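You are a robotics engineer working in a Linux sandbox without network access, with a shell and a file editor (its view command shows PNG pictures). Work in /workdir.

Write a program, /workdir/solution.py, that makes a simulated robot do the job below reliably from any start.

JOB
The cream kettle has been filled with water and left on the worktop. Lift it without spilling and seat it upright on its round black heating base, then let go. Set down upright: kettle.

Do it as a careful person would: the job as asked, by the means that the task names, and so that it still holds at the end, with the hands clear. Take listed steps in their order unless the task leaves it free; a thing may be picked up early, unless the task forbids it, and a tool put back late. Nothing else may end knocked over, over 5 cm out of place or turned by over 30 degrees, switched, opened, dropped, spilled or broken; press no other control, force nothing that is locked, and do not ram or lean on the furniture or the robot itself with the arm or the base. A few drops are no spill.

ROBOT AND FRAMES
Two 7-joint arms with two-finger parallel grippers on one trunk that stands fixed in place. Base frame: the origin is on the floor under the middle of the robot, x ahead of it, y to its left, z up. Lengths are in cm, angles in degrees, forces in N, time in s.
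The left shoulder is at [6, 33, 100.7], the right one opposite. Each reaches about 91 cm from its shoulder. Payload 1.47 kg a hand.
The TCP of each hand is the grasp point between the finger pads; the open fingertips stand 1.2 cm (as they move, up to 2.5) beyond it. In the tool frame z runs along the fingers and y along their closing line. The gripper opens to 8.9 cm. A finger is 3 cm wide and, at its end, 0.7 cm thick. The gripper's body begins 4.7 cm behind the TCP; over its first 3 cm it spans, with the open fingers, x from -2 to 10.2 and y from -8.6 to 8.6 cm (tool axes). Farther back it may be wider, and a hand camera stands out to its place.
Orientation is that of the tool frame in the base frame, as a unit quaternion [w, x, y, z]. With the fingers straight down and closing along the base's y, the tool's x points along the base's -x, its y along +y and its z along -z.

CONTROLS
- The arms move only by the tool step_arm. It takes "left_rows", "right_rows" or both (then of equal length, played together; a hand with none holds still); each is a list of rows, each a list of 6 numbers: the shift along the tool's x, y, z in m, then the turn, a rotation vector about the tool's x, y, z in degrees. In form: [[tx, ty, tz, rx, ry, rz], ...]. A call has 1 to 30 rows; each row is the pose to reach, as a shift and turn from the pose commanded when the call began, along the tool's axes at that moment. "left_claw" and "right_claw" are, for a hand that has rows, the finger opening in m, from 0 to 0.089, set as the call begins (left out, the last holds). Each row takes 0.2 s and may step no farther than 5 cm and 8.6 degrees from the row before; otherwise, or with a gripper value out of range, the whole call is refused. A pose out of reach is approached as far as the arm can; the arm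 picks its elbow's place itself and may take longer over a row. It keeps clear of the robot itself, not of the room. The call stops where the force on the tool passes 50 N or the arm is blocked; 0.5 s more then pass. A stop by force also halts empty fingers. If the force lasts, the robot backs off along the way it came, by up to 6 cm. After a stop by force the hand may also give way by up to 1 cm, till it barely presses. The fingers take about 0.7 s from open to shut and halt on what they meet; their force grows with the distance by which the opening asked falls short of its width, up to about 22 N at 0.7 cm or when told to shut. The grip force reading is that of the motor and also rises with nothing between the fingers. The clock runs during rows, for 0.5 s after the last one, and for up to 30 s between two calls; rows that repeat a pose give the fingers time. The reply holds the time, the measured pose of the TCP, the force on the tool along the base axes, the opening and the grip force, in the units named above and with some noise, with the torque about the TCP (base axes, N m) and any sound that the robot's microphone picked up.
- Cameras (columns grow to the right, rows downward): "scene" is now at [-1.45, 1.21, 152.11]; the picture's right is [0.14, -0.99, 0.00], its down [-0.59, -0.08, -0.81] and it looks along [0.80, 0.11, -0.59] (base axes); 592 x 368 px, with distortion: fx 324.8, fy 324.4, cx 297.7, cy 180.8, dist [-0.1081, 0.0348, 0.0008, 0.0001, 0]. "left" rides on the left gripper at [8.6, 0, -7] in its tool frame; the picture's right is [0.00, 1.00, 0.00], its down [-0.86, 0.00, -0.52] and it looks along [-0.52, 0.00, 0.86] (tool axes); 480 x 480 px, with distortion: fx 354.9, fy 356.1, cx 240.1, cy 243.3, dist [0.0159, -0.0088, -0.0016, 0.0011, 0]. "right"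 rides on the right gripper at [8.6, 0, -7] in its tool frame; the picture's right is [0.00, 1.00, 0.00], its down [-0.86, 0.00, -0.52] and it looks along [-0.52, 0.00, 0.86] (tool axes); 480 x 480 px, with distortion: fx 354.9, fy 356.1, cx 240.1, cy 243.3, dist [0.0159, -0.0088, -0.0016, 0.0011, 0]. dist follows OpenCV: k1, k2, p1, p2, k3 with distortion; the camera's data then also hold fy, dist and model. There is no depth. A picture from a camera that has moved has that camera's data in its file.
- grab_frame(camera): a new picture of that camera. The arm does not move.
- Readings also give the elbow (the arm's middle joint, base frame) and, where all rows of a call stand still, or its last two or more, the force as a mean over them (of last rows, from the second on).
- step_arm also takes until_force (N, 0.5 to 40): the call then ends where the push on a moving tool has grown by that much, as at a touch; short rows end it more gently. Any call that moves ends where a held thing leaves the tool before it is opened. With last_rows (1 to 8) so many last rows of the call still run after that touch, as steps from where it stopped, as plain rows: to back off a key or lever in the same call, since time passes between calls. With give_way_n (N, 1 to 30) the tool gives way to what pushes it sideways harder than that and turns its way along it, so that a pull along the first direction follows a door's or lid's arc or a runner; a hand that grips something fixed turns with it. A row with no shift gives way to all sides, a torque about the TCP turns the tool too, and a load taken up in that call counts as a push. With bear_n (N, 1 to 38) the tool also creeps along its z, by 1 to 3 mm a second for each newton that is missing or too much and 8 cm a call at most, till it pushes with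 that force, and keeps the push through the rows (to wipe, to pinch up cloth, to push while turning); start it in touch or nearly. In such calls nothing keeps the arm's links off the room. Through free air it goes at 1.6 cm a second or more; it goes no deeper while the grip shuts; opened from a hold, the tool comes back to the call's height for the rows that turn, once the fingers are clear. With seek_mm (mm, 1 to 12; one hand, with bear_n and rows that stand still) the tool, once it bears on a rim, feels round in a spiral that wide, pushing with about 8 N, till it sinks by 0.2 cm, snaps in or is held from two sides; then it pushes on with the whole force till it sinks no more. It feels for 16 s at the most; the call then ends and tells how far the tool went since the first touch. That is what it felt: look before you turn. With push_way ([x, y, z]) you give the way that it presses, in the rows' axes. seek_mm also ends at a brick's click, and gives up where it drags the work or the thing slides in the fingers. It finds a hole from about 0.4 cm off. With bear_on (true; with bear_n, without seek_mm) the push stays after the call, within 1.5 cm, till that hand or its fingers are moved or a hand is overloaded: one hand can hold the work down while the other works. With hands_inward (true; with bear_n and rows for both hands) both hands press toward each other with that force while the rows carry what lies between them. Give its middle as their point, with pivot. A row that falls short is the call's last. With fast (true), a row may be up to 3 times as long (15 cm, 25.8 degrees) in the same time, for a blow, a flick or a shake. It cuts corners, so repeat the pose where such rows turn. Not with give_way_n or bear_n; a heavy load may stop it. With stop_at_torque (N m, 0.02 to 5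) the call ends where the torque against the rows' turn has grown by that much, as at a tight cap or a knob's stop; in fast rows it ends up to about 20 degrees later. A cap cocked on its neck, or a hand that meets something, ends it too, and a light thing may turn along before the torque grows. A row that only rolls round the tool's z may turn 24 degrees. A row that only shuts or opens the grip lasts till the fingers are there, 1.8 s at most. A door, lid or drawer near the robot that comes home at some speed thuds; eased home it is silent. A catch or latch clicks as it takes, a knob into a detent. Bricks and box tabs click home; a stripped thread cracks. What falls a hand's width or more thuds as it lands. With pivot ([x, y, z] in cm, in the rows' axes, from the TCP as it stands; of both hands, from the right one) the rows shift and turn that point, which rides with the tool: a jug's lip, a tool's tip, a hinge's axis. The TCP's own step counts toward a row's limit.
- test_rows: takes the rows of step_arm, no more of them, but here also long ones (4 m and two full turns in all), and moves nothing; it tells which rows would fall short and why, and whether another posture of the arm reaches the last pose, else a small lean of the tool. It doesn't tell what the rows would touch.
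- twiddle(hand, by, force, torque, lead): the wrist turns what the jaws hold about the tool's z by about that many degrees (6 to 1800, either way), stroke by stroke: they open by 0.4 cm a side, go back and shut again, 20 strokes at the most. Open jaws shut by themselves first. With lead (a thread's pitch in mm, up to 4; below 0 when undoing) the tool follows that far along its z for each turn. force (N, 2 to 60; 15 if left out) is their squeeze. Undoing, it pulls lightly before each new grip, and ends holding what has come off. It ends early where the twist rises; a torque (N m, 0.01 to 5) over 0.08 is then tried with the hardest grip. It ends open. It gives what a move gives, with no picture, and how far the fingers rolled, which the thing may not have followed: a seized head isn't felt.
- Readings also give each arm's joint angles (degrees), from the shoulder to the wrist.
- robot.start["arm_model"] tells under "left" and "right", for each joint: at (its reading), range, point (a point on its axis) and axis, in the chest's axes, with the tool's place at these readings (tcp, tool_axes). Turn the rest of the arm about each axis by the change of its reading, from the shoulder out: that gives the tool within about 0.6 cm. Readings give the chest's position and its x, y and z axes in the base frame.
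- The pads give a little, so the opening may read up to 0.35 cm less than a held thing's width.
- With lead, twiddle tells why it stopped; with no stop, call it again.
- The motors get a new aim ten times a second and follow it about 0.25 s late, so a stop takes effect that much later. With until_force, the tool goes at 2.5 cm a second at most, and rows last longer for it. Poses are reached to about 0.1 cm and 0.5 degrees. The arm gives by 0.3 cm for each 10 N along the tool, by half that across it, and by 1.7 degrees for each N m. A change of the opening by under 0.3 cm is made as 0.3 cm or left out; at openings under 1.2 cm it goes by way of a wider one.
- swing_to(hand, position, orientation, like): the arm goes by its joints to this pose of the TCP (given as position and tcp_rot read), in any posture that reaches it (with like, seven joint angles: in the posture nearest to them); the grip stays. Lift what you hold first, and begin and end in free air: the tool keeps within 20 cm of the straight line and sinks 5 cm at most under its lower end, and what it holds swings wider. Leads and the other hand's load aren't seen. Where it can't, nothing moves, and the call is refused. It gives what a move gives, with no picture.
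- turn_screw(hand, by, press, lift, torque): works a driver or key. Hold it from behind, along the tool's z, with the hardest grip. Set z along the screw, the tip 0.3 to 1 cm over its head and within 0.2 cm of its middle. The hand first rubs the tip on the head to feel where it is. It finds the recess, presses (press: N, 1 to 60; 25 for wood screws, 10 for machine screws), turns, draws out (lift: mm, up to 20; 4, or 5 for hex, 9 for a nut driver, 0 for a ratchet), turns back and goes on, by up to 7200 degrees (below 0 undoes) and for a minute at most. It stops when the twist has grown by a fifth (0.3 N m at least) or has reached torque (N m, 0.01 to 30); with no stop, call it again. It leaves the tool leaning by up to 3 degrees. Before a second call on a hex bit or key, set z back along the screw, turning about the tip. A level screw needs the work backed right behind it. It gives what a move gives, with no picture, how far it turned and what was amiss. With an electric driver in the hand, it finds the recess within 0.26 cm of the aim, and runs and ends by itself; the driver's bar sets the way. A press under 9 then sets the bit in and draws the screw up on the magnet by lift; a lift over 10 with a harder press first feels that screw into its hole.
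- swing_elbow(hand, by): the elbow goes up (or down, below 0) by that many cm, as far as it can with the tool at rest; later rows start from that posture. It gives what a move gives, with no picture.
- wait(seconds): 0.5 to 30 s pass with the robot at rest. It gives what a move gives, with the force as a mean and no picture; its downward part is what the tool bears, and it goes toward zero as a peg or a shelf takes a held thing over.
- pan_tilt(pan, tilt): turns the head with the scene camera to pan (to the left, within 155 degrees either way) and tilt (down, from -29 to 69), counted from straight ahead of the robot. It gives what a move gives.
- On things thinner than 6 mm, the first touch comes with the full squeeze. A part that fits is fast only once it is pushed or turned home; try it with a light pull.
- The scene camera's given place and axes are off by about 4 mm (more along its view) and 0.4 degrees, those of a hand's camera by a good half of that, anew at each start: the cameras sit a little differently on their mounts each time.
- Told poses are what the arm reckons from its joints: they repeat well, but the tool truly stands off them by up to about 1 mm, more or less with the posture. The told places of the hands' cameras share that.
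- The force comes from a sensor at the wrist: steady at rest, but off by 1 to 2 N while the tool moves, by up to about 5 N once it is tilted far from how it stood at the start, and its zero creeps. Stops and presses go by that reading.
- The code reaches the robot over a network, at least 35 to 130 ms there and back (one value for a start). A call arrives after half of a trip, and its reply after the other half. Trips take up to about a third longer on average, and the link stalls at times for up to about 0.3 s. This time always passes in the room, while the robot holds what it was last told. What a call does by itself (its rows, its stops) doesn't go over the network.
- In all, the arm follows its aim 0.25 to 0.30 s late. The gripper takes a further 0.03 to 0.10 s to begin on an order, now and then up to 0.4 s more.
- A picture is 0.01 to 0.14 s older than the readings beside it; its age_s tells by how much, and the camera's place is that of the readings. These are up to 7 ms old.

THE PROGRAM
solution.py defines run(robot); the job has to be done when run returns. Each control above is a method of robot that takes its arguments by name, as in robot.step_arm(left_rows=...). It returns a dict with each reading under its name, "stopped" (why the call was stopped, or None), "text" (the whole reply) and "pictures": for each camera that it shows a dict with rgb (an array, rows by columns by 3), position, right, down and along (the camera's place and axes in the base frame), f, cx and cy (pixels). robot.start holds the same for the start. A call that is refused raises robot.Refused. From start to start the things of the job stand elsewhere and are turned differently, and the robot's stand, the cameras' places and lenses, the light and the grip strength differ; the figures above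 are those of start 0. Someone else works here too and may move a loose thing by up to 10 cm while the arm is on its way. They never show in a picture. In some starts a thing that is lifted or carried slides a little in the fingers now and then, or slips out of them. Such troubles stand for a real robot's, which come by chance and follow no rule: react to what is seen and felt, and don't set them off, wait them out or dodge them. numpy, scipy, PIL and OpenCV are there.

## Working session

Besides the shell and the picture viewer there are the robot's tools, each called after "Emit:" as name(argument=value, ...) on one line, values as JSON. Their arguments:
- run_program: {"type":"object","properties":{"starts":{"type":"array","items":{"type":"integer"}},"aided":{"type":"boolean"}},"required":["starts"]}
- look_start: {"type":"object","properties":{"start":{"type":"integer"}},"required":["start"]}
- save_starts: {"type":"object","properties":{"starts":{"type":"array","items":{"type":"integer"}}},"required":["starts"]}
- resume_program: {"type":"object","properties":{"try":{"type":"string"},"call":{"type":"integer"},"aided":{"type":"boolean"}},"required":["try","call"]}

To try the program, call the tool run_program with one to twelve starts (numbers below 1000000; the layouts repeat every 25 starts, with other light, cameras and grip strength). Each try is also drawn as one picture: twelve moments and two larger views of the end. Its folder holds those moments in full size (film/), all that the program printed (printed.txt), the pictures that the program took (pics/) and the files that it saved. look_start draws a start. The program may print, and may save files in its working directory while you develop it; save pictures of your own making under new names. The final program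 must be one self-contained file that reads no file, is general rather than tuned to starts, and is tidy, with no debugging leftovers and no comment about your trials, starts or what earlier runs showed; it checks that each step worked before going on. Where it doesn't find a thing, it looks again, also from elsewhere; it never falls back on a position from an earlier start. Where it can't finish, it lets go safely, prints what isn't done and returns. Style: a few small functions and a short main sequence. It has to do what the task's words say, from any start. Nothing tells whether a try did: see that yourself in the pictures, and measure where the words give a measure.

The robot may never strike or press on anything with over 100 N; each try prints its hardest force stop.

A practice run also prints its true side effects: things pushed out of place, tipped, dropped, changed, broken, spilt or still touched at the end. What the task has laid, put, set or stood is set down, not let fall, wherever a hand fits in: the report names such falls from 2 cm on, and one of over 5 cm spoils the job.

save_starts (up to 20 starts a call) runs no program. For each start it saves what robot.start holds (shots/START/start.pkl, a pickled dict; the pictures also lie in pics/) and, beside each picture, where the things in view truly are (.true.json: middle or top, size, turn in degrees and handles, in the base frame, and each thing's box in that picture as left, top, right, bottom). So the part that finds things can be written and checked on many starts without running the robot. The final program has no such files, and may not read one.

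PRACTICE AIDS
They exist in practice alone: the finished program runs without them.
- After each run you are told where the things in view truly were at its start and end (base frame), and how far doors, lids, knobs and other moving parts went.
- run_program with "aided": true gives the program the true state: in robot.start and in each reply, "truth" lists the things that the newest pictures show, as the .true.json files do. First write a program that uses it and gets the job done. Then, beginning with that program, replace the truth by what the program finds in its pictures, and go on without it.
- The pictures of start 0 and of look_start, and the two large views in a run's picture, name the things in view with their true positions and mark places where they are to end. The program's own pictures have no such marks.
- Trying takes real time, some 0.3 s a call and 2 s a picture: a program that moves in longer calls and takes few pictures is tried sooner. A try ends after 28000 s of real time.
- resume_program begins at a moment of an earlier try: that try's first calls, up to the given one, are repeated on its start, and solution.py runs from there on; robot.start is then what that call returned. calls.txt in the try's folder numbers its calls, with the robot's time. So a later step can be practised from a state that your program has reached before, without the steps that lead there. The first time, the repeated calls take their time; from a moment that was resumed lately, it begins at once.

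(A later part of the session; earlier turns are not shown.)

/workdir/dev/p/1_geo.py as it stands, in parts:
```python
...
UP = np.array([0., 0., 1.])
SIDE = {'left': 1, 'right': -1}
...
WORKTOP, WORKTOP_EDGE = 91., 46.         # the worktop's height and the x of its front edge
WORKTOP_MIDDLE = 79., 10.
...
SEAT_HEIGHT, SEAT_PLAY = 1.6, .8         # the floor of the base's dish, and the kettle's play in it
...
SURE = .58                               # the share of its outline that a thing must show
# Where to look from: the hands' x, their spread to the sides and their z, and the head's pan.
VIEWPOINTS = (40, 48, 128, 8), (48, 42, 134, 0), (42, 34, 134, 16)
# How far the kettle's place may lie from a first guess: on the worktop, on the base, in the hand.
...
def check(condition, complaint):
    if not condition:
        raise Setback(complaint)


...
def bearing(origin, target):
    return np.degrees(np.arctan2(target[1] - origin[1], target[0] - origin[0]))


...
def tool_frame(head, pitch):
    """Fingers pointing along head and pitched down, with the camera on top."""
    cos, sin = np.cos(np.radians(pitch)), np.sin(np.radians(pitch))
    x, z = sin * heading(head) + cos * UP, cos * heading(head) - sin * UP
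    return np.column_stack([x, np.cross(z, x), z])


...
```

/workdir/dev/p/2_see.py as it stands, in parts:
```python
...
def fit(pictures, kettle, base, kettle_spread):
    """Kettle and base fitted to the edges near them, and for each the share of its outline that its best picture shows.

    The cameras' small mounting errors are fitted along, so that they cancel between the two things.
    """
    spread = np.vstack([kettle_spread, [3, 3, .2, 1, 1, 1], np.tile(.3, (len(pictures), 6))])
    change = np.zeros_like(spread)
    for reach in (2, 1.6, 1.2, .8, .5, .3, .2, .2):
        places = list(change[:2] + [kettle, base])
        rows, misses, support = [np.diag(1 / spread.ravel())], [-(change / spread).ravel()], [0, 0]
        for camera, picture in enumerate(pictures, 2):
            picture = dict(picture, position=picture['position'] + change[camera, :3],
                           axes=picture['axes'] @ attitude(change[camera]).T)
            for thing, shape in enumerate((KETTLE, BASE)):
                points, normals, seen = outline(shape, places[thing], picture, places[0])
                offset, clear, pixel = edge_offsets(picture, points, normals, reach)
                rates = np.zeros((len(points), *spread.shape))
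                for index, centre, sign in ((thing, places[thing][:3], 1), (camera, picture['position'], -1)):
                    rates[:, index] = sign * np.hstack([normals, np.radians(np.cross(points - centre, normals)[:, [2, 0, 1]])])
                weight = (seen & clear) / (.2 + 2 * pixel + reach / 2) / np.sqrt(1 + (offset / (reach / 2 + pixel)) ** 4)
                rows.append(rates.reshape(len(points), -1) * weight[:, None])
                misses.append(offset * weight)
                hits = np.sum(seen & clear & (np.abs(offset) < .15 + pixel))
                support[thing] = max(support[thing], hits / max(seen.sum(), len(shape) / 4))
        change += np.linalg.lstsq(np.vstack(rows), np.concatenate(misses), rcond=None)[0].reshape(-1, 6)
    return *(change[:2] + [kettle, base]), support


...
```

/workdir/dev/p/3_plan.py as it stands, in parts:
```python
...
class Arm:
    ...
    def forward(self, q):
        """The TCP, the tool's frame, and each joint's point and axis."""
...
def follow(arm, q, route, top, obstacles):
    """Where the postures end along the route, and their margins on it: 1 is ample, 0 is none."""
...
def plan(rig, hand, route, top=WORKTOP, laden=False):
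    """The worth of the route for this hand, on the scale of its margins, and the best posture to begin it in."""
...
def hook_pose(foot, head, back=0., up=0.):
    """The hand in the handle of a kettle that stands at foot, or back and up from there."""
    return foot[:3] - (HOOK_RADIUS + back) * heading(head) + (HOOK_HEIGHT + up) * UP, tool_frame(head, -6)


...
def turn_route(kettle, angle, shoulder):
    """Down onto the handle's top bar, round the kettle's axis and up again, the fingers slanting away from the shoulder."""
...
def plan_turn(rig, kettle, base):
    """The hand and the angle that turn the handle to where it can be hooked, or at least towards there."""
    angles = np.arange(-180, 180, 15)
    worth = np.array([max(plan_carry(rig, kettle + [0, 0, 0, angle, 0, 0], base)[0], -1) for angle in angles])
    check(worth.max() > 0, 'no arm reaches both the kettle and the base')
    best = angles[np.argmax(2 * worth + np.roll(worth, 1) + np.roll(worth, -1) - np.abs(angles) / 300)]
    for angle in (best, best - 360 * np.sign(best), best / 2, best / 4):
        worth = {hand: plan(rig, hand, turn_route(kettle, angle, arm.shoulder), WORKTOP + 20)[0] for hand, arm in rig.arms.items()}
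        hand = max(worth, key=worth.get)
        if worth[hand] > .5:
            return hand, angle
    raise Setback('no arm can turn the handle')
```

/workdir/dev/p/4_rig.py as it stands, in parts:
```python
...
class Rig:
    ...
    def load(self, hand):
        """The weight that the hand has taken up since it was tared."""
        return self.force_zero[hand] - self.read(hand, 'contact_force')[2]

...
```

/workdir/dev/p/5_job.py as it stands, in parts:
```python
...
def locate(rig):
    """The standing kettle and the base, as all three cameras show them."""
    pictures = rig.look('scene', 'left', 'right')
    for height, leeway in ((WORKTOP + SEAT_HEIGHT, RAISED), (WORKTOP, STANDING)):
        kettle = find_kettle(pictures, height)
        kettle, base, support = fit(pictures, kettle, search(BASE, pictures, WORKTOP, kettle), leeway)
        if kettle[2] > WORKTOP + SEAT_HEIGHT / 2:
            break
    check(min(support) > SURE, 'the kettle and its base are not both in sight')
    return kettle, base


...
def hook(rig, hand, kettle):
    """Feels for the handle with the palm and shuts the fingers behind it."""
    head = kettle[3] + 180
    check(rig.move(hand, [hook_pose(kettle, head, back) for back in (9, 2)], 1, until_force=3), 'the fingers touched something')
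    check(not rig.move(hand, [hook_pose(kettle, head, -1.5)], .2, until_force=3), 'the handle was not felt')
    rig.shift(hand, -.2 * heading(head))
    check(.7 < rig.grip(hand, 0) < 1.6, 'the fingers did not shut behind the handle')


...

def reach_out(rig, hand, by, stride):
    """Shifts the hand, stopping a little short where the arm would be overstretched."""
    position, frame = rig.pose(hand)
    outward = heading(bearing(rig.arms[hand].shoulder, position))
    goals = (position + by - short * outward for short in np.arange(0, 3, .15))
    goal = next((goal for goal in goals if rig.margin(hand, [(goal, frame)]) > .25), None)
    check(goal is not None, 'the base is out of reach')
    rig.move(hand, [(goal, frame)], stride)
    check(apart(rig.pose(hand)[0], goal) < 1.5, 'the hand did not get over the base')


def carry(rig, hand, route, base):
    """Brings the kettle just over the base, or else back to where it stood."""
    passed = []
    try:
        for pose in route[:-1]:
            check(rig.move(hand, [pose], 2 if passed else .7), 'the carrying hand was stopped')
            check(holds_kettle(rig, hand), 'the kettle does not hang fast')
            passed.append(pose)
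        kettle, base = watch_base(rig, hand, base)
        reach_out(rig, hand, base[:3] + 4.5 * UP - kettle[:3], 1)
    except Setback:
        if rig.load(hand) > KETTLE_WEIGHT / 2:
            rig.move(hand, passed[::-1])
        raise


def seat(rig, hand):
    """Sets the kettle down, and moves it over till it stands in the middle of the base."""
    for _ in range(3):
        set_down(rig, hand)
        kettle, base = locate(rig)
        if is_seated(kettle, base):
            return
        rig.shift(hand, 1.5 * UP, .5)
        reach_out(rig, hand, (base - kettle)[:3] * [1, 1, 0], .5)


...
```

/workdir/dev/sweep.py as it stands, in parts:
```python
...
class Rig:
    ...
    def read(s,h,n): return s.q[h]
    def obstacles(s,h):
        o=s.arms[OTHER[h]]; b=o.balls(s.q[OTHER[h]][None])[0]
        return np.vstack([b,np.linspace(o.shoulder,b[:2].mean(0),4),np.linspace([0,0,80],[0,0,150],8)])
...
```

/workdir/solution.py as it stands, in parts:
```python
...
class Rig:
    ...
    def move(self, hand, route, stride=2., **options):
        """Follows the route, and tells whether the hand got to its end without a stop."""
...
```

```bash
cd /workdir && ls runs/023* -d; for d in runs/023*150* runs/023*/*150*; do [ -d $d ] && cat $d/trace.txt | cut -c1-260 | tail -60; done
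```

```text
runs/023_start150
runs/023_start157
runs/023_start159
runs/023_start167
1.3 survey/rise/shift/move left p=[27.5, 23.6, 130.0] hd=-27 F=[-0.1, 0.0, -0.1] load=0.1 gap=8.89 q=[74, -32, -22, 82, -14, 126, -134] fk=0.07 
2.9 survey/rise/shift/move right p=[32.0, -12.3, 130.0] hd=0 F=[0.4, 0.2, -0.2] load=0.2 gap=8.89 q=[34, -10, 4, 69, 1, 121, -142] fk=0.08 
5.2 survey/swing left p=[40.0, 58.0, 128.0] hd=-51 F=[0.9, 0.1, -0.4] load=0.4 gap=8.89 q=[33, -31, -81, 98, 51, 95, -93] fk=0.06 
7.8 survey/swing right p=[40.0, -38.0, 128.0] hd=51 F=[0.0, 2.9, 3.1] load=-3.1 gap=8.89 q=[-49, -34, -5, 129, 78, 102, -97] fk=0.08 
   SEE survey/locate/locate k [63.8, 35.8, 91.4, 243.4, 0.7, -0.7] b [98.8, 0.9, 91.1] sup [0.89, 1.0] off [-34.95, 34.91, 0.25]
   SEE survey/locate/locate k [63.8, 35.6, 91.0, 243.1, 0.1, -0.2] b [98.7, 0.8, 91.0] sup [0.87, 1.0] off [-34.95, 34.81, 0.04]
   FAILED injected
14.3 survey/rise/shift/move left p=[33.1, 53.0, 130.0] hd=-51 F=[0.2, -0.2, -0.6] load=0.6 gap=8.89 q=[9, -38, -60, 109, 50, 97, -89] fk=0.06 
15.6 survey/rise/shift/move right p=[33.2, -37.0, 130.0] hd=51 F=[0.4, 2.5, 2.9] load=-2.9 gap=8.89 q=[-51, -42, -11, 131, 74, 110, -92] fk=0.08 
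17.3 survey/swing left p=[48.0, 52.0, 134.0] hd=-54 F=[0.3, -0.1, -0.5] load=0.5 gap=8.89 q=[49, -22, -84, 85, 54, 92, -84] fk=0.04 
18.8 survey/swing right p=[48.0, -32.0, 134.0] hd=54 F=[0.0, 2.5, 3.0] load=-3.0 gap=8.89 q=[-43, -26, 7, 111, 79, 92, -86] fk=0.07 
   SEE survey/locate/locate k [63.8, 35.8, 91.4, 243.2, 0.5, -0.5] b [98.7, 0.9, 91.1] sup [0.84, 1.0] off [-34.91, 34.87, 0.24]
   SEE survey/locate/locate k [63.8, 35.6, 91.0, 243.0, 0.1, -0.1] b [98.7, 0.8, 91.0] sup [0.84, 1.0] off [-34.91, 34.83, 0.02]
   FAILED injected
25.5 survey/rise/shift/move left p=[39.6, 48.1, 130.0] hd=-54 F=[0.6, -0.2, -0.7] load=0.7 gap=8.89 q=[15, -34, -54, 108, 49, 89, -87] fk=0.09 
27.0 survey/rise/shift/move right p=[39.6, -32.2, 130.0] hd=54 F=[0.4, 3.0, 2.9] load=-2.9 gap=8.89 q=[-45, -40, -1, 127, 76, 100, -90] fk=0.08 
28.3 survey/swing left p=[42.0, 44.1, 134.0] hd=-42 F=[0.5, -0.4, -0.6] load=0.6 gap=8.89 q=[3, -38, -35, 114, 52, 74, -77] fk=0.05 
   FAILED the right arm has no safe way
29.8 survey/rise/shift/move left p=[34.8, 41.8, 130.0] hd=-43 F=[0.5, -0.1, -0.4] load=0.4 gap=8.89 q=[-5, -53, -31, 129, 48, 75, -76] fk=0.05 
31.1 survey/rise/shift/move right p=[32.8, -32.3, 129.9] hd=53 F=[0.0, 3.0, 2.7] load=-2.7 gap=8.89 q=[-47, -48, -8, 131, 71, 107, -88] fk=0.03 
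33.0 survey/swing left p=[40.0, 58.0, 128.0] hd=-51 F=[0.6, -0.3, -0.6] load=0.6 gap=8.89 q=[33, -29, -82, 98, 53, 96, -94] fk=0.03 
34.3 survey/swing right p=[40.0, -38.1, 128.0] hd=51 F=[0.3, 2.7, 3.4] load=-3.4 gap=8.89 q=[-44, -34, -7, 129, 76, 100, -97] fk=0.04 
   SEE survey/locate/locate k [63.8, 35.8, 91.4, 243.4, 0.8, -0.6] b [98.8, 0.9, 91.1] sup [0.91, 1.0] off [-35.0, 34.94, 0.26]
   SEE survey/locate/locate k [63.8, 35.6, 91.0, 243.2, 0.1, -0.2] b [98.8, 0.8, 91.0] sup [0.89, 1.0] off [-35.0, 34.83, 0.04]
   PLAN (np.float64(0.6354202313763551), 'right', np.int64(12))
43.9 fetch/swing right p=[54.5, 17.2, 127.0] hd=63 F=[-0.2, 2.7, 3.6] load=-3.6 gap=8.89 q=[55, 8, -12, 95, 132, 28, -131] fk=0.03 
45.8 fetch/grip right p=[54.5, 17.3, 127.0] hd=63 F=[-0.3, 2.6, 3.6] load=-3.6 gap=6.01 q=[55, 8, -12, 94, 131, 28, -131] fk=0.06 
   SEE fetch/confirm k [63.8, 35.6, 91.1, 243.0, 0.0, -0.2] b [98.9, 0.8, 91.0] sup [0.87, 1.0] off [-35.09, 34.87, 0.06]
55.5 fetch/move right p=[55.9, 19.9, 106.1] hd=63 F=[-0.4, 2.6, 3.8] load=-3.8 gap=6.01 q=[52, 23, -12, 106, 152, 51, -154] fk=0.12 
   SEE fetch/confirm k [63.9, 35.7, 91.1, 242.9, 0.1, -0.2] b [99.0, 0.8, 91.0] sup [0.87, 1.0] off [-35.14, 34.88, 0.07]
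59.7 fetch/hook/move right p=[59.0, 26.2, 106.1] hd=63 F=[-0.1, 2.6, 3.5] load=0.3 gap=6.01 q=[55, 36, -14, 87, 154, 44, -150] fk=0.09 
62.6 fetch/hook/move right p=[59.9, 27.8, 106.1] hd=63 F=[-0.2, 2.8, 3.8] load=0.0 gap=6.01 q=[55, 39, -13, 81, 154, 42, -149] fk=0.05 stopped in row 11 (right hand): the force on the tool changed by as mu
63.5 fetch/hook/shift/move right p=[59.8, 27.7, 106.0] hd=63 F=[-0.1, 2.6, 3.5] load=0.3 gap=6.01 q=[55, 39, -13, 82, 154, 42, -150] fk=0.09 
65.6 fetch/hook/grip right p=[59.8, 27.7, 105.9] hd=63 F=[0.7, 5.0, 3.5] load=0.3 gap=1.33 q=[55, 39, -13, 82, 154, 42, -149] fk=0.03 
67.6 fetch/carry/move right p=[59.8, 27.5, 109.2] hd=63 F=[-0.3, 2.1, -11.0] load=14.8 gap=1.33 q=[55, 36, -13, 80, 151, 38, -146] fk=0.07 
69.4 fetch/carry/move right p=[64.6, 20.9, 110.2] hd=57 F=[-0.6, 2.5, -10.1] load=13.9 gap=1.27 q=[51, 33, -16, 85, 152, 40, -147] fk=0.10 
71.4 fetch/carry/move right p=[69.8, 13.9, 110.9] hd=50 F=[-0.2, 2.2, -10.6] load=14.4 gap=1.27 q=[47, 32, -18, 86, 152, 40, -146] fk=0.12 
74.1 fetch/carry/move right p=[74.6, 7.2, 113.9] hd=44 F=[0.2, 2.8, -10.2] load=14.0 gap=1.27 q=[43, 32, -20, 82, 150, 36, -142] fk=0.10 
75.9 fetch/carry/move right p=[79.8, 0.5, 114.0] hd=39 F=[0.2, 3.1, -10.7] load=14.5 gap=1.27 q=[38, 36, -23, 77, 149, 35, -139] fk=0.17 
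77.6 fetch/carry/move right p=[84.9, -6.2, 114.0] hd=32 F=[0.2, 2.8, -10.4] load=14.2 gap=1.27 q=[33, 42, -25, 68, 150, 32, -135] fk=0.10 
81.5 fetch/carry/watch_base/move left p=[71.5, 27.3, 118.0] hd=-44 F=[0.6, -0.3, -0.3] load=0.3 gap=8.89 q=[42, 12, -56, 106, 107, 62, -112] fk=0.11 
   SEE fetch/carry/watch_base k [92.4, -1.7, 99.3, 211.5, -0.3, -0.2] b [98.8, 0.5, 91.0] sup [0.85, 0.92] off [-6.42, -2.19, 8.29]
84.9 fetch/carry/reach_out/move right p=[90.8, -4.3, 108.2] hd=32 F=[-0.9, 2.0, -5.7] load=9.5 gap=1.27 q=[26, 66, -25, 35, 148, 24, -125] fk=0.03 stopped in row 8 (right hand): the force on the tool passed its limit 
86.3 fetch/seat/set_down/shift/move right p=[90.8, -4.2, 108.1] hd=31 F=[2.3, 3.1, -2.7] load=6.5 gap=1.27 q=[26, 66, -25, 36, 150, 24, -127] fk=0.07 stopped in row 4 (right hand): the force on the tool changed by as muc
87.2 fetch/seat/set_down/shift/move right p=[90.8, -4.2, 108.1] hd=32 F=[3.2, 2.5, -0.3] load=4.1 gap=1.27 q=[26, 66, -25, 36, 149, 25, -127] fk=0.06 
88.0 fetch/seat/set_down/shift/move right p=[90.8, -4.2, 108.1] hd=32 F=[3.1, 1.8, 2.2] load=1.6 gap=1.27 q=[26, 66, -25, 36, 149, 25, -127] fk=0.07 
   SEE fetch/seat/locate/locate k [98.3, 0.4, 93.3, 211.8, 0.0, 0.2] b [98.8, 0.7, 91.0] sup [0.89, 0.92] off [-0.54, -0.32, 2.3]
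92.4 fetch/let_go/grip right p=[90.7, -4.2, 108.1] hd=32 F=[-1.0, 2.3, 4.7] load=-0.9 gap=6.01 q=[26, 66, -25, 36, 148, 24, -126] fk=0.14 
95.1 fetch/let_go/shift/move right p=[83.2, -8.9, 106.1] hd=32 F=[0.6, 2.8, 3.1] load=0.7 gap=6.01 q=[31, 40, -23, 83, 154, 42, -144] fk=0.07 
97.9 fetch/rise/shift/move right p=[67.7, -13.8, 129.9] hd=32 F=[0.8, 2.7, 3.0] load=0.8 gap=6.01 q=[38, -3, -21, 101, 130, 19, -131] fk=0.02 
   SEE locate/locate k [98.2, 0.4, 93.4, 211.4, -0.0, -0.3] b [98.8, 0.7, 91.0] sup [0.92, 0.95] off [-0.53, -0.31, 2.34]
```

```bash
cd /workdir && grep -il "hardest" runs/023_start150/* ; cat runs/023_start150/printed.txt; grep -H "passed its limit\|blocked" runs/0{18,19,20,21,22,23}*/trace.txt | cut -c1-230
```

```text
Looking again: injected.
Looking again: injected.
Setback: the right arm has no safe way.
Done: the kettle stands on its base.
runs/018_start61/trace.txt:96.5 fetch/carry/shift/move right p=[90.9, -5.2, 107.2] hd=32 F=[-1.5, -0.4, -9.6] load=8.9 gap=1.28 q=[28, 65, -32, 41, 154, 29, -126] fk=0.08 stopped in row 8 (right hand): the arm was blocked; the com
runs/019_start75/trace.txt:57.3 fetch/carry/shift/move right p=[90.9, -3.8, 108.2] hd=32 F=[0.8, -0.7, -8.7] load=9.2 gap=1.23 q=[27, 68, -28, 34, 151, 25, -124] fk=0.04 stopped in row 7 (right hand): the arm was blocked; the comm
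runs/019_start86/trace.txt:93.0 fetch/carry/shift/move right p=[91.0, -5.0, 107.7] hd=31 F=[-0.1, -0.8, -10.1] load=10.6 gap=1.22 q=[29, 67, -33, 38, 154, 27, -124] fk=0.16 stopped in row 8 (right hand): the arm was blocked; the c
runs/019_start87/trace.txt:55.5 fetch/carry/shift/move right p=[90.8, -5.3, 107.5] hd=31 F=[0.1, -0.4, -9.6] load=9.7 gap=1.29 q=[30, 65, -33, 42, 155, 28, -126] fk=0.10 stopped in row 7 (right hand): the arm was blocked; the comm
runs/020_start111/trace.txt:87.1 fetch/carry/reach_out/move right p=[90.9, -4.9, 107.3] hd=32 F=[-0.3, -0.7, -9.5] load=9.1 gap=1.24 q=[21, 64, -10, 37, 144, 24, -135] fk=0.13 stopped in row 7 (right hand): the arm was blocked; th
runs/021_start125/trace.txt:70.0 fetch/carry/reach_out/move right p=[91.0, -4.2, 108.2] hd=32 F=[1.0, 0.9, -7.6] load=8.1 gap=1.28 q=[27, 68, -28, 34, 150, 25, -123] fk=0.08 stopped in row 8 (right hand): the arm was blocked; the 
runs/021_start130/trace.txt:88.4 fetch/carry/holds_kettle/grip right p=[85.3, -11.1, 115.4] hd=29 F=[-0.6, 0.4, 0.5] load=0.2 gap=4.49 q=[35, 40, -33, 72, 151, 35, -132] fk=0.11 stopped in row 4 (right hand): the force on the tool
runs/021_start143/trace.txt:90.9 fetch/carry/reach_out/move right p=[91.6, -10.1, 108.2] hd=32 F=[0.1, -0.5, -9.7] load=10.1 gap=1.4 q=[7, 61, 15, 41, 127, 22, -140] fk=0.05 stopped in row 14 (right hand): the arm was blocked; the
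runs/022_start3012/trace.txt:59.7 fetch/carry/reach_out/move right p=[91.0, -5.1, 107.5] hd=31 F=[-0.3, 0.2, -9.8] load=9.8 gap=1.27 q=[28, 66, -31, 39, 153, 28, -126] fk=0.11 stopped in row 7 (right hand): the arm was blocked; th
runs/023_start150/trace.txt:84.9 fetch/carry/reach_out/move right p=[90.8, -4.3, 108.2] hd=32 F=[-0.9, 2.0, -5.7] load=9.5 gap=1.27 q=[26, 66, -25, 35, 148, 24, -125] fk=0.03 stopped in row 8 (right hand): the force on the tool pagrep: runs/023_start150/film: Is a directory
grep: runs/023_start150/pics: Is a directory
```

```bash
cd /workdir && grep -H "carry/reach_out" runs/0{20,21,22,23}*/trace.txt | sed 's/trace.txt://; s/runs.//; s/fetch.carry.reach_out.move//' | cut -c1-200; grep -n -B1 -A3 "passed its limit" runs/023_start150/calls.txt | cut -c1-600
```

```text
020_start100/57.0  right p=[90.8, -4.0, 109.1] hd=32 F=[6.0, -0.9, -10.7] load=13.5 gap=1.28 q=[28, 67, -30, 33, 142, 22, -115] fk=0.08 
020_start102/94.2  left p=[91.2, 4.6, 108.6] hd=-31 F=[-0.7, 2.2, -10.9] load=10.9 gap=1.25 q=[28, 69, -36, 33, 151, 25, -118] fk=0.15 
020_start103/91.3  left p=[90.8, 9.1, 109.2] hd=-29 F=[-0.6, -0.2, -13.2] load=13.1 gap=1.25 q=[28, 59, -30, 48, 151, 29, -126] fk=0.08 
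020_start105/94.1  right p=[90.5, -9.8, 109.9] hd=29 F=[2.0, -1.6, -11.9] load=12.4 gap=1.29 q=[29, 57, -33, 52, 152, 31, -126] fk=0.16 
020_start107/51.2  right p=[84.9, -24.5, 110.7] hd=20 F=[0.3, 0.2, -13.8] load=13.5 gap=1.25 q=[6, 32, -4, 84, 151, 36, -152] fk=0.13 
020_start108/50.9  right p=[73.5, -13.2, 110.4] hd=39 F=[0.3, 0.9, -13.2] load=13.5 gap=1.28 q=[14, 16, -5, 109, 140, 50, -147] fk=0.15 
020_start109/94.4  left p=[90.6, 9.3, 109.1] hd=-29 F=[-1.3, 1.7, -13.8] load=12.7 gap=1.29 q=[27, 58, -28, 50, 150, 30, -128] fk=0.08 
020_start111/87.1  right p=[90.9, -4.9, 107.3] hd=32 F=[-0.3, -0.7, -9.5] load=9.1 gap=1.24 q=[21, 64, -10, 37, 144, 24, -135] fk=0.13 stopped in row 7 (right hand): the arm was blocked; the commanded
020_start113/95.0  left p=[80.8, -1.4, 110.5] hd=-47 F=[0.8, -0.8, -14.2] load=13.5 gap=1.28 q=[2, 43, 29, 71, 125, 30, -148] fk=0.09 
020_start116/89.1  right p=[91.0, -4.9, 108.5] hd=32 F=[-2.2, 1.0, -10.5] load=9.1 gap=1.29 q=[29, 67, -35, 37, 152, 27, -121] fk=0.06 
020_start117/100.3  left p=[82.3, -6.1, 110.7] hd=-49 F=[0.0, 0.4, -13.9] load=14.0 gap=1.27 q=[44, 54, -41, 62, 148, 47, -118] fk=0.16 
020_start119/53.3  right p=[90.6, -9.8, 109.7] hd=29 F=[0.0, 0.3, -12.9] load=13.6 gap=1.32 q=[29, 58, -32, 51, 151, 30, -126] fk=0.08 
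021_start125/70.0  right p=[91.0, -4.2, 108.2] hd=32 F=[1.0, 0.9, -7.6] load=8.1 gap=1.28 q=[27, 68, -28, 34, 150, 25, -123] fk=0.08 stopped in row 8 (right hand): the arm was blocked; the commanded p
021_start128/91.8  left p=[89.5, 8.0, 109.9] hd=-29 F=[0.7, -0.2, -15.0] load=15.0 gap=1.24 q=[30, 55, -30, 54, 153, 30, -130] fk=0.07 
021_start129/96.7  right p=[79.4, -19.3, 110.5] hd=18 F=[0.5, 0.3, -13.0] load=14.1 gap=1.29 q=[18, 22, -11, 99, 165, 38, -163] fk=0.09 
021_start132/99.2  right p=[85.5, -25.9, 110.1] hd=27 F=[0.0, -0.3, -14.4] load=13.8 gap=1.27 q=[-3, 34, 4, 82, 135, 41, -143] fk=0.09 
021_start133/54.5  right p=[76.1, -14.4, 110.5] hd=39 F=[-0.4, 0.6, -12.9] load=13.8 gap=1.28 q=[13, 21, -7, 103, 138, 51, -144] fk=0.13 
021_start135/118.4  left p=[90.5, 9.1, 109.4] hd=-29 F=[0.4, -0.1, -13.3] load=13.8 gap=1.27 q=[28, 58, -30, 50, 152, 30, -128] fk=0.11 
021_start137/54.6  right p=[89.0, -5.0, 109.9] hd=31 F=[0.8, -0.7, -14.7] load=14.3 gap=1.27 q=[32, 57, -31, 51, 153, 30, -128] fk=0.09 
021_start138/185.7  left p=[80.2, -1.7, 110.2] hd=-47 F=[0.4, 0.2, -14.0] load=13.8 gap=1.28 q=[46, 44, -39, 78, 146, 50, -125] fk=0.11 
021_start142/100.8  left p=[82.4, -6.1, 110.3] hd=-47 F=[0.4, 0.4, -13.5] load=13.8 gap=1.32 q=[36, 50, -22, 60, 142, 39, -128] fk=0.09 
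021_start143/90.9  right p=[91.6, -10.1, 108.2] hd=32 F=[0.1, -0.5, -9.7] load=10.1 gap=1.4 q=[7, 61, 15, 41, 127, 22, -140] fk=0.05 stopped in row 14 (right hand): the arm was blocked; the commanded 
021_start144/54.5  right p=[90.5, -8.2, 109.1] hd=29 F=[0.2, 0.3, -13.1] load=13.3 gap=1.28 q=[28, 58, -29, 48, 152, 28, -129] fk=0.05 
022_start10005/112.1  right p=[91.1, -8.3, 109.0] hd=29 F=[-0.3, -0.2, -11.7] load=11.6 gap=1.63 q=[28, 61, -31, 45, 153, 28, -126] fk=0.10 
022_start1003/108.5  left p=[91.3, 9.9, 108.4] hd=-37 F=[3.1, 1.0, -18.2] load=13.4 gap=1.29 q=[27, 63, -39, 48, 146, 41, -114] fk=0.03 
022_start11009/117.9  left p=[91.1, 9.0, 108.8] hd=-29 F=[0.4, 1.6, -13.6] load=13.0 gap=1.33 q=[28, 60, -32, 47, 151, 29, -125] fk=0.13 
022_start12015/117.7  left p=[90.7, 9.0, 109.4] hd=-29 F=[1.4, -0.1, -14.7] load=13.7 gap=1.27 q=[29, 58, -31, 49, 152, 30, -126] fk=0.15 
022_start2007/58.3  right p=[84.9, -24.5, 110.5] hd=20 F=[-0.3, -0.2, -13.1] load=14.0 gap=1.25 q=[6, 32, -4, 85, 152, 36, -153] fk=0.10 
022_start3012/59.7  right p=[91.0, -5.1, 107.5] hd=31 F=[-0.3, 0.2, -9.8] load=9.8 gap=1.27 q=[28, 66, -31, 39, 153, 28, -126] fk=0.11 stopped in row 7 (right hand): the arm was blocked; the commanded
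022_start4019/57.7  right p=[90.5, -9.8, 110.1] hd=28 F=[2.5, 0.6, -11.9] load=13.4 gap=1.25 q=[28, 57, -30, 51, 152, 30, -128] fk=0.16 
022_start5008/58.4  right p=[75.7, -13.7, 110.9] hd=39 F=[0.4, -0.4, -15.0] load=12.7 gap=1.63 q=[3, 20, 6, 103, 136, 47, -146] fk=0.09 
022_start6014/109.0  left p=[90.3, 9.0, 109.2] hd=-29 F=[-1.1, 1.1, -13.6] load=14.8 gap=1.28 q=[28, 57, -29, 52, 153, 30, -130] fk=0.13 
022_start7001/107.0  right p=[90.2, -11.5, 109.7] hd=37 F=[-0.4, 0.2, -14.5] load=14.2 gap=1.28 q=[-2, 56, 28, 50, 112, 24, -136] fk=0.08 
022_start8010/110.1  left p=[91.0, 9.1, 109.3] hd=-29 F=[-2.9, -3.0, -12.9] load=14.0 gap=1.25 q=[28, 60, -30, 47, 151, 29, -126] fk=0.05 
022_start9017/114.9  left p=[82.0, -6.3, 110.7] hd=-49 F=[-0.9, -4.2, -15.4] load=16.1 gap=1.27 q=[47, 55, -45, 63, 151, 47, -117] fk=0.06 
023_start150/84.9  right p=[90.8, -4.3, 108.2] hd=32 F=[-0.9, 2.0, -5.7] load=9.5 gap=1.27 q=[26, 66, -25, 35, 148, 24, -125] fk=0.03 stopped in row 8 (right hand): the force on the tool passed its li
023_start157/87.8  right p=[85.5, -25.6, 110.6] hd=28 F=[-0.1, 0.3, -13.2] load=13.6 gap=1.26 q=[2, 34, -3, 82, 137, 43, -140] fk=0.04 
023_start159/141.0  left p=[90.7, 8.8, 109.3] hd=-29 F=[-0.2, 0.9, -13.0] load=13.6 gap=1.29 q=[30, 59, -33, 49, 152, 30, -125] fk=0.09 
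023_start167/134.6  left p=[82.3, -6.2, 110.7] hd=-49 F=[-0.5, -0.2, -14.4] load=13.5 gap=1.27 q=[46, 55, -45, 62, 150, 47, -116] fk=0.09 
```

```bash
cd /workdir && cat > dev/sweep7.py <<'E'
import pickle,sys
__name__='x'
exec(open('/workdir/dev/sweep.py').read())
def lookout(hand, x, spread, z):
    position = np.array([x, WORKTOP_MIDDLE[1] + spread * SIDE[hand], z])
    return position, tool_frame(bearing(position, WORKTOP_MIDDLE), z - 120)
def rise(rig,h):
    a=rig.arms[h]; p,R,_,_=a.forward(rig.q[h][None]); p=p[0];R=R[0]
    g=p+np.array([*.2*(a.shoulder-p)[:2],130-p[2]])
    rig.q[h]=follow(a,rig.q[h][None],[(p,R),(g,R)],91,rig.obstacles(h))[0][0]
def go(rig,spot):
    out=[]
    for h in SIDE: rise(rig,h)
    for h in SIDE:
        w,q=plan(rig,h,[lookout(h,*spot)]); rig.q[h]=q; out.append(round(float(w),2))
    return out
for third in [(42,34,134),(50,36,130),(52,34,136),(44,54,136),(56,48,130),(34,52,136),(52,50,126),(56,44,138)]:
    r=[]
    for s in (0,3,7,12,17):
        rig=Rig(pickle.load(open(f'/workdir/shots/{s}/start.pkl','rb')))
        a=[go(rig,v) for v in ((40,48,128),(48,42,134),third,(40,48,128))]
        r.append(a[2]+a[3])
    print(third,r)
E
python dev/sweep7.py
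```

```text
(42, 34, 134) [[0.99, -inf, 0.98, 0.99], [0.99, -inf, 0.99, 0.99], [0.99, -inf, 0.98, 0.99], [0.99, -inf, 0.98, 0.99], [0.99, -inf, 0.98, 0.99]]
(50, 36, 130) [[0.99, 0.99, 0.99, 0.99], [0.99, 0.99, 0.99, 0.99], [0.99, 0.99, 0.98, 0.99], [0.99, 0.99, 0.98, 0.99], [0.99, 0.99, 0.98, 0.99]]
(52, 34, 136) [[0.99, 0.99, 0.99, 0.99], [0.99, 0.99, 0.99, 0.99], [0.99, 0.99, 0.98, 0.99], [0.99, 0.99, 0.98, 0.99], [0.99, 0.99, 0.98, 0.99]]
(44, 54, 136) [[0.32, 0.99, 0.99, 0.99], [0.37, 0.99, 0.99, 0.99], [0.26, 0.98, 0.99, 0.99], [0.31, 0.99, 0.99, 0.99], [0.32, 0.99, 0.99, 0.99]]
(56, 48, 130) [[0.98, 0.99, 0.99, 0.99], [0.98, 0.99, 0.99, 0.99], [0.96, 0.98, 0.99, 0.99], [0.96, 0.99, 0.99, 0.99], [0.96, 0.98, 0.99, 0.99]]
(34, 52, 136) [[0.98, 0.99, 0.99, 0.99], [0.98, 0.99, 0.99, 0.99], [0.98, 0.99, 0.99, 0.99], [0.98, 0.99, 0.99, 0.99], [0.98, 0.99, 0.99, 0.99]]
(52, 50, 126) [[0.98, 0.99, 1.0, 0.99], [0.99, 0.99, 1.0, 0.99], [0.97, 0.99, 0.99, 0.99], [0.97, 0.99, 0.99, 0.99], [0.97, 0.99, 0.99, 0.99]]
(56, 44, 138) [[-inf, 0.98, 0.99, 0.99], [-inf, 0.98, 0.99, 0.99], [-inf, 0.98, 0.98, 0.99], [-inf, 0.98, 0.99, 0.99], [-inf, 0.98, 0.98, 0.99]]
```

View /workdir/runs/023_start159/film.png

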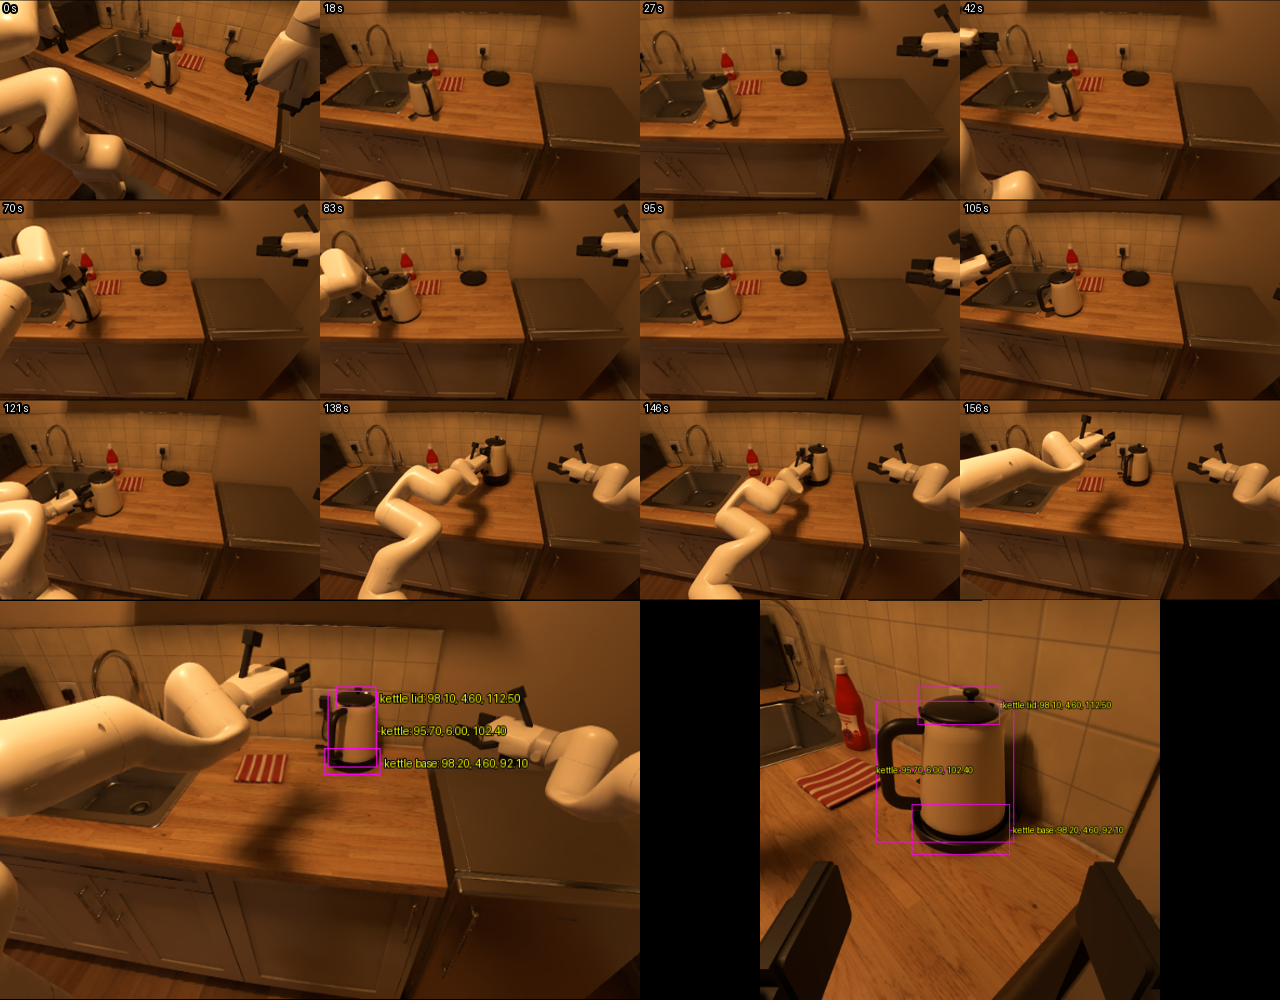

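```bash
cd /workdir && cp -r dev/p dev/p_v3 && python - <<'E'
import re
def sub(f,a,b):
    s=open(f).read(); assert s.count(a)==1,(f,a,s.count(a)); open(f,'w').write(s.replace(a,b))
sub('dev/p/1_geo.py','(42, 34, 134, 16)','(56, 48, 130, 16)')
sub('dev/p/5_job.py','if kettle[2] > WORKTOP + SEAT_HEIGHT / 2:','if support[0] > SURE and kettle[2] > WORKTOP + SEAT_HEIGHT / 2:')
sub('dev/p/5_job.py','reach_out(rig, hand, base[:3] + 4.5 * UP - kettle[:3], 1)','reach_out(rig, hand, base[:3] + 4.5 * UP - kettle[:3])')
sub('dev/p/5_job.py','reach_out(rig, hand, (base - kettle)[:3] * [1, 1, 0], .5)','reach_out(rig, hand, (base - kettle)[:3] * [1, 1, 0])')
sub('dev/p/5_job.py','def reach_out(rig, hand, by, stride):\n    """Shifts the hand, stopping','def reach_out(rig, hand, by):\n    """Shifts the hand slowly, stopping')
sub('dev/p/5_job.py','rig.move(hand, [(goal, frame)], stride)','rig.move(hand, [(goal, frame)], .5)')
sub('dev/p/5_job.py',"""    head = kettle[3] + 180
    check(rig.move(hand, [hook_pose(kettle, head, back) for back in (9, 2)], 1, until_force=3), 'the fingers touched something')
    check(not rig.move(hand, [hook_pose(kettle, head, -1.5)], .2, until_force=3), 'the handle was not felt')
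""","""    head = kettle[3] + 180
    behind, near, past = (hook_pose(kettle, head, back) for back in (9, 2, -1.5))
    check(rig.move(hand, [behind, near], 1, until_force=3), 'the fingers touched something')
    check(not rig.move(hand, [past], .2, until_force=3), 'the handle was not felt')
""")
sub('dev/p/3_plan.py',"""        worth = {hand: plan(rig, hand, turn_route(kettle, angle, arm.shoulder), WORKTOP + 20)[0] for hand, arm in rig.arms.items()}
""","""        worth = {hand: plan(rig, hand, turn_route(kettle, angle, arm.shoulder), WORKTOP + 20)[0]
                 for hand, arm in rig.arms.items()}
""")
sub('dev/p/2_see.py',"""                    rates[:, index] = sign * np.hstack([normals, np.radians(np.cross(points - centre, normals)[:, [2, 0, 1]])])
""","""                    levers = np.cross(points - centre, normals)[:, [2, 0, 1]]
                    rates[:, index] = sign * np.hstack([normals, np.radians(levers)])
""")
E
sh dev/build.sh && awk 'length>120{print FILENAME": "FNR": "length}' solution.py; sh dev/build.sh debug
```

```text
654 solution.py
solution.py: 141: 121
solution.py: 149: 123
solution.py: 182: 121
solution.py: 206: 121
solution.py: 337: 124
solution.py: 338: 121
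716 solution.py
```

Emit:
run_program(starts=[200,225,211,212,202,216,218,201])

```text
start 200: the program ran to its end; ended at 70 s after 42 calls; force stops 0; side effects: none; picture: runs/024_start200/film.png
truly, at the start (base frame, cm): kettle middle [62.5, 33.0, 100.8], turned -117.0 degrees; kettle base middle [98.8, 0.8, 92.1], turned -85.0 degrees; kettle lid middle [63.8, 35.5, 110.9], turned to -0.0 degrees (shut 0.0, open 82.0); kettle switch middle [52.8, 35.3, 93.2], turned to -0.0 degrees (shut 0.0, open 14.0)
truly, at the end (base frame, cm): kettle middle [95.9, -1.1, 103.1], turned -148.0 degrees; kettle base middle [98.8, 0.8, 92.1], turned -85.0 degrees; folded tea towel middle [88.0, 28.0, 91.8], turned -84.0 degrees; kettle switch middle [88.8, 5.9, 95.5], turned to 0.0 degrees (shut 0.0, open 14.0); washing-up liquid middle [99.0, 43.0, 102.2], turned -75.0 degrees; kettle lid middle [98.4, 0.4, 113.2], turned to -0.0 degrees (shut 0.0, open 82.0); kettle base cord middle [97.1, 8.6, 97.7]; kettle base plug middle [107.8, 10.0, 107.0], turned -90.0 degrees
truly, parts that move: kettle lid turns from 0 (shut) to 82 (open) degrees: -0 at the start, -0 to -0 on the way, -0 at the end; kettle switch turns from 0 (shut) to 14 (open) degrees: -0 at the start, -0 to -0 on the way, 0 at the end
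Done: the kettle stands on its base.

start 225: the program ran to its end; ended at 71 s after 42 calls; force stops 0; side effects: none; picture: runs/024_start225/film.png
truly, at the start (base frame, cm): kettle middle [62.5, 33.0, 100.8], turned -117.0 degrees; kettle base middle [98.8, 0.8, 92.1], turned -85.0 degrees; kettle lid middle [63.8, 35.5, 110.9], turned to -0.0 degrees (shut 0.0, open 82.0); kettle switch middle [52.8, 35.3, 93.2], turned to -0.0 degrees (shut 0.0, open 14.0)
truly, at the end (base frame, cm): kettle middle [95.8, -1.2, 103.1], turned -148.0 degrees; kettle base middle [98.8, 0.8, 92.1], turned -85.0 degrees; folded tea towel middle [88.0, 28.0, 91.8], turned -84.0 degrees; kettle switch middle [88.7, 5.7, 95.5], turned to 0.0 degrees (shut 0.0, open 14.0); washing-up liquid middle [99.0, 43.0, 102.2], turned -75.0 degrees; kettle lid middle [98.2, 0.2, 113.2], turned to -0.0 degrees (shut 0.0, open 82.0); kettle base cord middle [97.1, 8.6, 97.7]; kettle base plug middle [107.8, 10.0, 107.0], turned -90.0 degrees
truly, parts that move: kettle lid turns from 0 (shut) to 82 (open) degrees: -0 at the start, -0 to -0 on the way, -0 at the end; kettle switch turns from 0 (shut) to 14 (open) degrees: -0 at the start, -0 to -0 on the way, 0 at the end
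Done: the kettle stands on its base.

start 211: the program ran to its end; ended at 128 s after 61 calls; force stops 0; side effects: none; picture: runs/024_start211/film.png
truly, at the start (base frame, cm): kettle middle [62.3, 14.8, 100.8], turned -47.0 degrees; kettle base middle [98.1, -0.4, 92.1], turned -88.0 degrees; kettle lid middle [60.5, 16.9, 110.9], turned to -0.0 degrees (shut 0.0, open 82.0); kettle switch middle [56.8, 6.5, 93.2], turned to -0.0 degrees (shut 0.0, open 14.0)
truly, at the end (base frame, cm): kettle middle [95.6, -1.9, 102.4], turned -149.0 degrees; kettle base middle [98.1, -0.4, 92.1], turned -88.0 degrees; folded tea towel middle [88.0, 28.0, 91.8], turned -84.0 degrees; kettle switch middle [88.6, 5.1, 94.8], turned to 0.0 degrees (shut 0.0, open 14.0); washing-up liquid middle [99.0, 43.0, 102.2], turned -75.0 degrees; kettle lid middle [98.1, -0.5, 112.5], turned to -0.0 degrees (shut 0.0, open 82.0); kettle base plug middle [107.8, 10.0, 107.0], turned -90.0 degrees
truly, parts that move: kettle lid turns from 0 (shut) to 82 (open) degrees: -0 at the start, -0 to -0 on the way, -0 at the end; kettle switch turns from 0 (shut) to 14 (open) degrees: -0 at the start, -0 to -0 on the way, 0 at the end
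Done: the kettle stands on its base.

start 212: the program ran to its end; ended at 65 s after 41 calls; force stops 0; side effects: none; picture: runs/024_start212/film.png
truly, at the start (base frame, cm): kettle middle [59.1, 23.6, 100.8], turned -116.0 degrees; kettle base middle [98.2, -0.4, 92.1], turned -133.0 degrees; kettle lid middle [60.4, 26.1, 110.9], turned to -0.0 degrees (shut 0.0, open 82.0); kettle switch middle [49.4, 25.7, 93.2], turned to -0.0 degrees (shut 0.0, open 14.0)
truly, at the end (base frame, cm): kettle middle [95.9, -2.0, 102.4], turned -148.0 degrees; kettle base middle [98.2, -0.4, 92.1], turned -133.0 degrees; folded tea towel middle [88.0, 28.0, 91.8], turned -84.0 degrees; kettle switch middle [88.8, 4.9, 94.8], turned to 0.0 degrees (shut 0.0, open 14.0); washing-up liquid middle [99.0, 43.0, 102.2], turned -75.0 degrees; kettle lid middle [98.4, -0.6, 112.5], turned to -0.0 degrees (shut 0.0, open 82.0); kettle base plug middle [107.8, 10.0, 107.0], turned -90.0 degrees
truly, parts that move: kettle lid turns from 0 (shut) to 82 (open) degrees: -0 at the start, -0 to -0 on the way, -0 at the end; kettle switch turns from 0 (shut) to 14 (open) degrees: -0 at the start, -0 to -0 on the way, 0 at the end
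Done: the kettle stands on its base.

start 202: the program ran to its end; ended at 129 s after 61 calls; force stops 0; side effects: none; picture: runs/024_start202/film.png
truly, at the start (base frame, cm): kettle middle [65.6, 31.7, 100.8], turned 78.0 degrees; kettle base middle [98.2, -0.4, 92.1], turned 162.0 degrees
truly, at the end (base frame, cm): kettle middle [95.1, 1.3, 102.7], turned 149.0 degrees; kettle base middle [98.4, -0.6, 92.1], turned 163.0 degrees; kettle lid middle [96.6, 0.1, 113.0], turned to -0.0 degrees (shut 0.0, open 82.0)
truly, parts that move: kettle lid turns from 0 (shut) to 82 (open) degrees: -0 at the start, -0 to -0 on the way, -0 at the end; kettle switch turns from 0 (shut) to 14 (open) degrees: -0 at the start, -0 to -0 on the way, 0 at the end
Done: the kettle stands on its base.

start 216: the program ran to its end; ended at 118 s after 60 calls; force stops 0; side effects: none; picture: runs/024_start216/film.png
truly, at the start (base frame, cm): kettle middle [57.8, 25.5, 100.8], turned -119.0 degrees; kettle base middle [98.2, -0.4, 92.1], turned 162.0 degrees; kettle lid middle [59.2, 27.9, 110.9], turned to -0.0 degrees (shut 0.0, open 82.0); kettle switch middle [48.2, 28.1, 93.2], turned to -0.0 degrees (shut 0.0, open 14.0)
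truly, at the end (base frame, cm): kettle middle [95.0, -1.7, 102.8], turned -149.0 degrees; kettle base middle [98.2, -0.3, 92.1], turned 162.0 degrees; folded tea towel middle [88.0, 28.0, 91.8], turned -84.0 degrees; kettle lid middle [96.6, -0.2, 113.0], turned to -0.0 degrees (shut 0.0, open 82.0); kettle switch middle [88.7, 5.2, 94.5], turned to -0.0 degrees (shut 0.0, open 14.0); washing-up liquid middle [99.0, 43.0, 102.2], turned -75.0 degrees; kettle base plug middle [107.8, 10.0, 107.0], turned -90.0 degrees
truly, parts that move: kettle lid turns from 0 (shut) to 82 (open) degrees: -0 at the start, -0 to -0 on the way, -0 at the end; kettle switch turns from 0 (shut) to 14 (open) degrees: -0 at the start, -0 to -0 on the way, -0 at the end
Done: the kettle stands on its base.

start 218: the program ran to its end; ended at 117 s after 62 calls; force stops 0; side effects: none; picture: runs/024_start218/film.png
truly, at the start (base frame, cm): kettle middle [58.3, 13.8, 100.8], turned -66.0 degrees; kettle base middle [98.2, -5.4, 92.1], turned -124.0 degrees; kettle lid middle [57.2, 16.4, 110.9], turned to -0.0 degrees (shut 0.0, open 82.0); kettle switch middle [50.5, 7.7, 93.2], turned to -0.0 degrees (shut 0.0, open 14.0)
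truly, at the end (base frame, cm): kettle middle [96.3, -6.8, 102.4], turned -151.0 degrees; kettle base middle [98.6, -5.2, 92.1], turned -125.0 degrees; folded tea towel middle [88.0, 23.0, 91.8], turned -84.0 degrees; washing-up liquid middle [99.0, 38.0, 102.2], turned -75.0 degrees; kettle switch middle [89.6, 0.5, 94.8], turned to 0.0 degrees (shut 0.0, open 14.0); kettle lid middle [98.8, -5.5, 112.5], turned to -0.0 degrees (shut 0.0, open 82.0); kettle base plug middle [107.8, 5.0, 107.0], turned -90.0 degrees
truly, parts that move: kettle lid turns from 0 (shut) to 82 (open) degrees: -0 at the start, -0 to -0 on the way, -0 at the end; kettle switch turns from 0 (shut) to 14 (open) degrees: -0 at the start, -0 to -0 on the way, 0 at the end
Done: the kettle stands on its base.

start 201: the program ran to its end; ended at 116 s after 60 calls; force stops 0; side effects: none; picture: runs/024_start201/film.png
truly, at the start (base frame, cm): kettle middle [63.3, 28.6, 100.8], turned -67.0 degrees; kettle base middle [96.6, -6.3, 92.7], turned 143.0 degrees
truly, at the end (base frame, cm): kettle middle [94.1, -8.0, 102.9], turned -143.0 degrees; kettle base middle [96.5, -6.2, 92.7], turned 144.0 degrees; folded tea towel middle [88.0, 23.0, 91.8], turned -84.0 degrees; kettle lid middle [96.0, -6.4, 113.1], turned to -0.0 degrees (shut 0.0, open 82.0); washing-up liquid middle [99.0, 38.0, 102.2], turned -75.0 degrees; kettle switch middle [86.6, -1.6, 95.1], turned to 0.0 degrees (shut 0.0, open 14.0); kettle base plug middle [107.8, 5.0, 107.0], turned -90.0 degrees
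truly, parts that move: kettle lid turns from 0 (shut) to 82 (open) degrees: -0 at the start, -0 to -0 on the way, -0 at the end; kettle switch turns from 0 (shut) to 14 (open) degrees: -0 at the start, -0 to -0 on the way, 0 at the end
Done: the kettle stands on its base.
```

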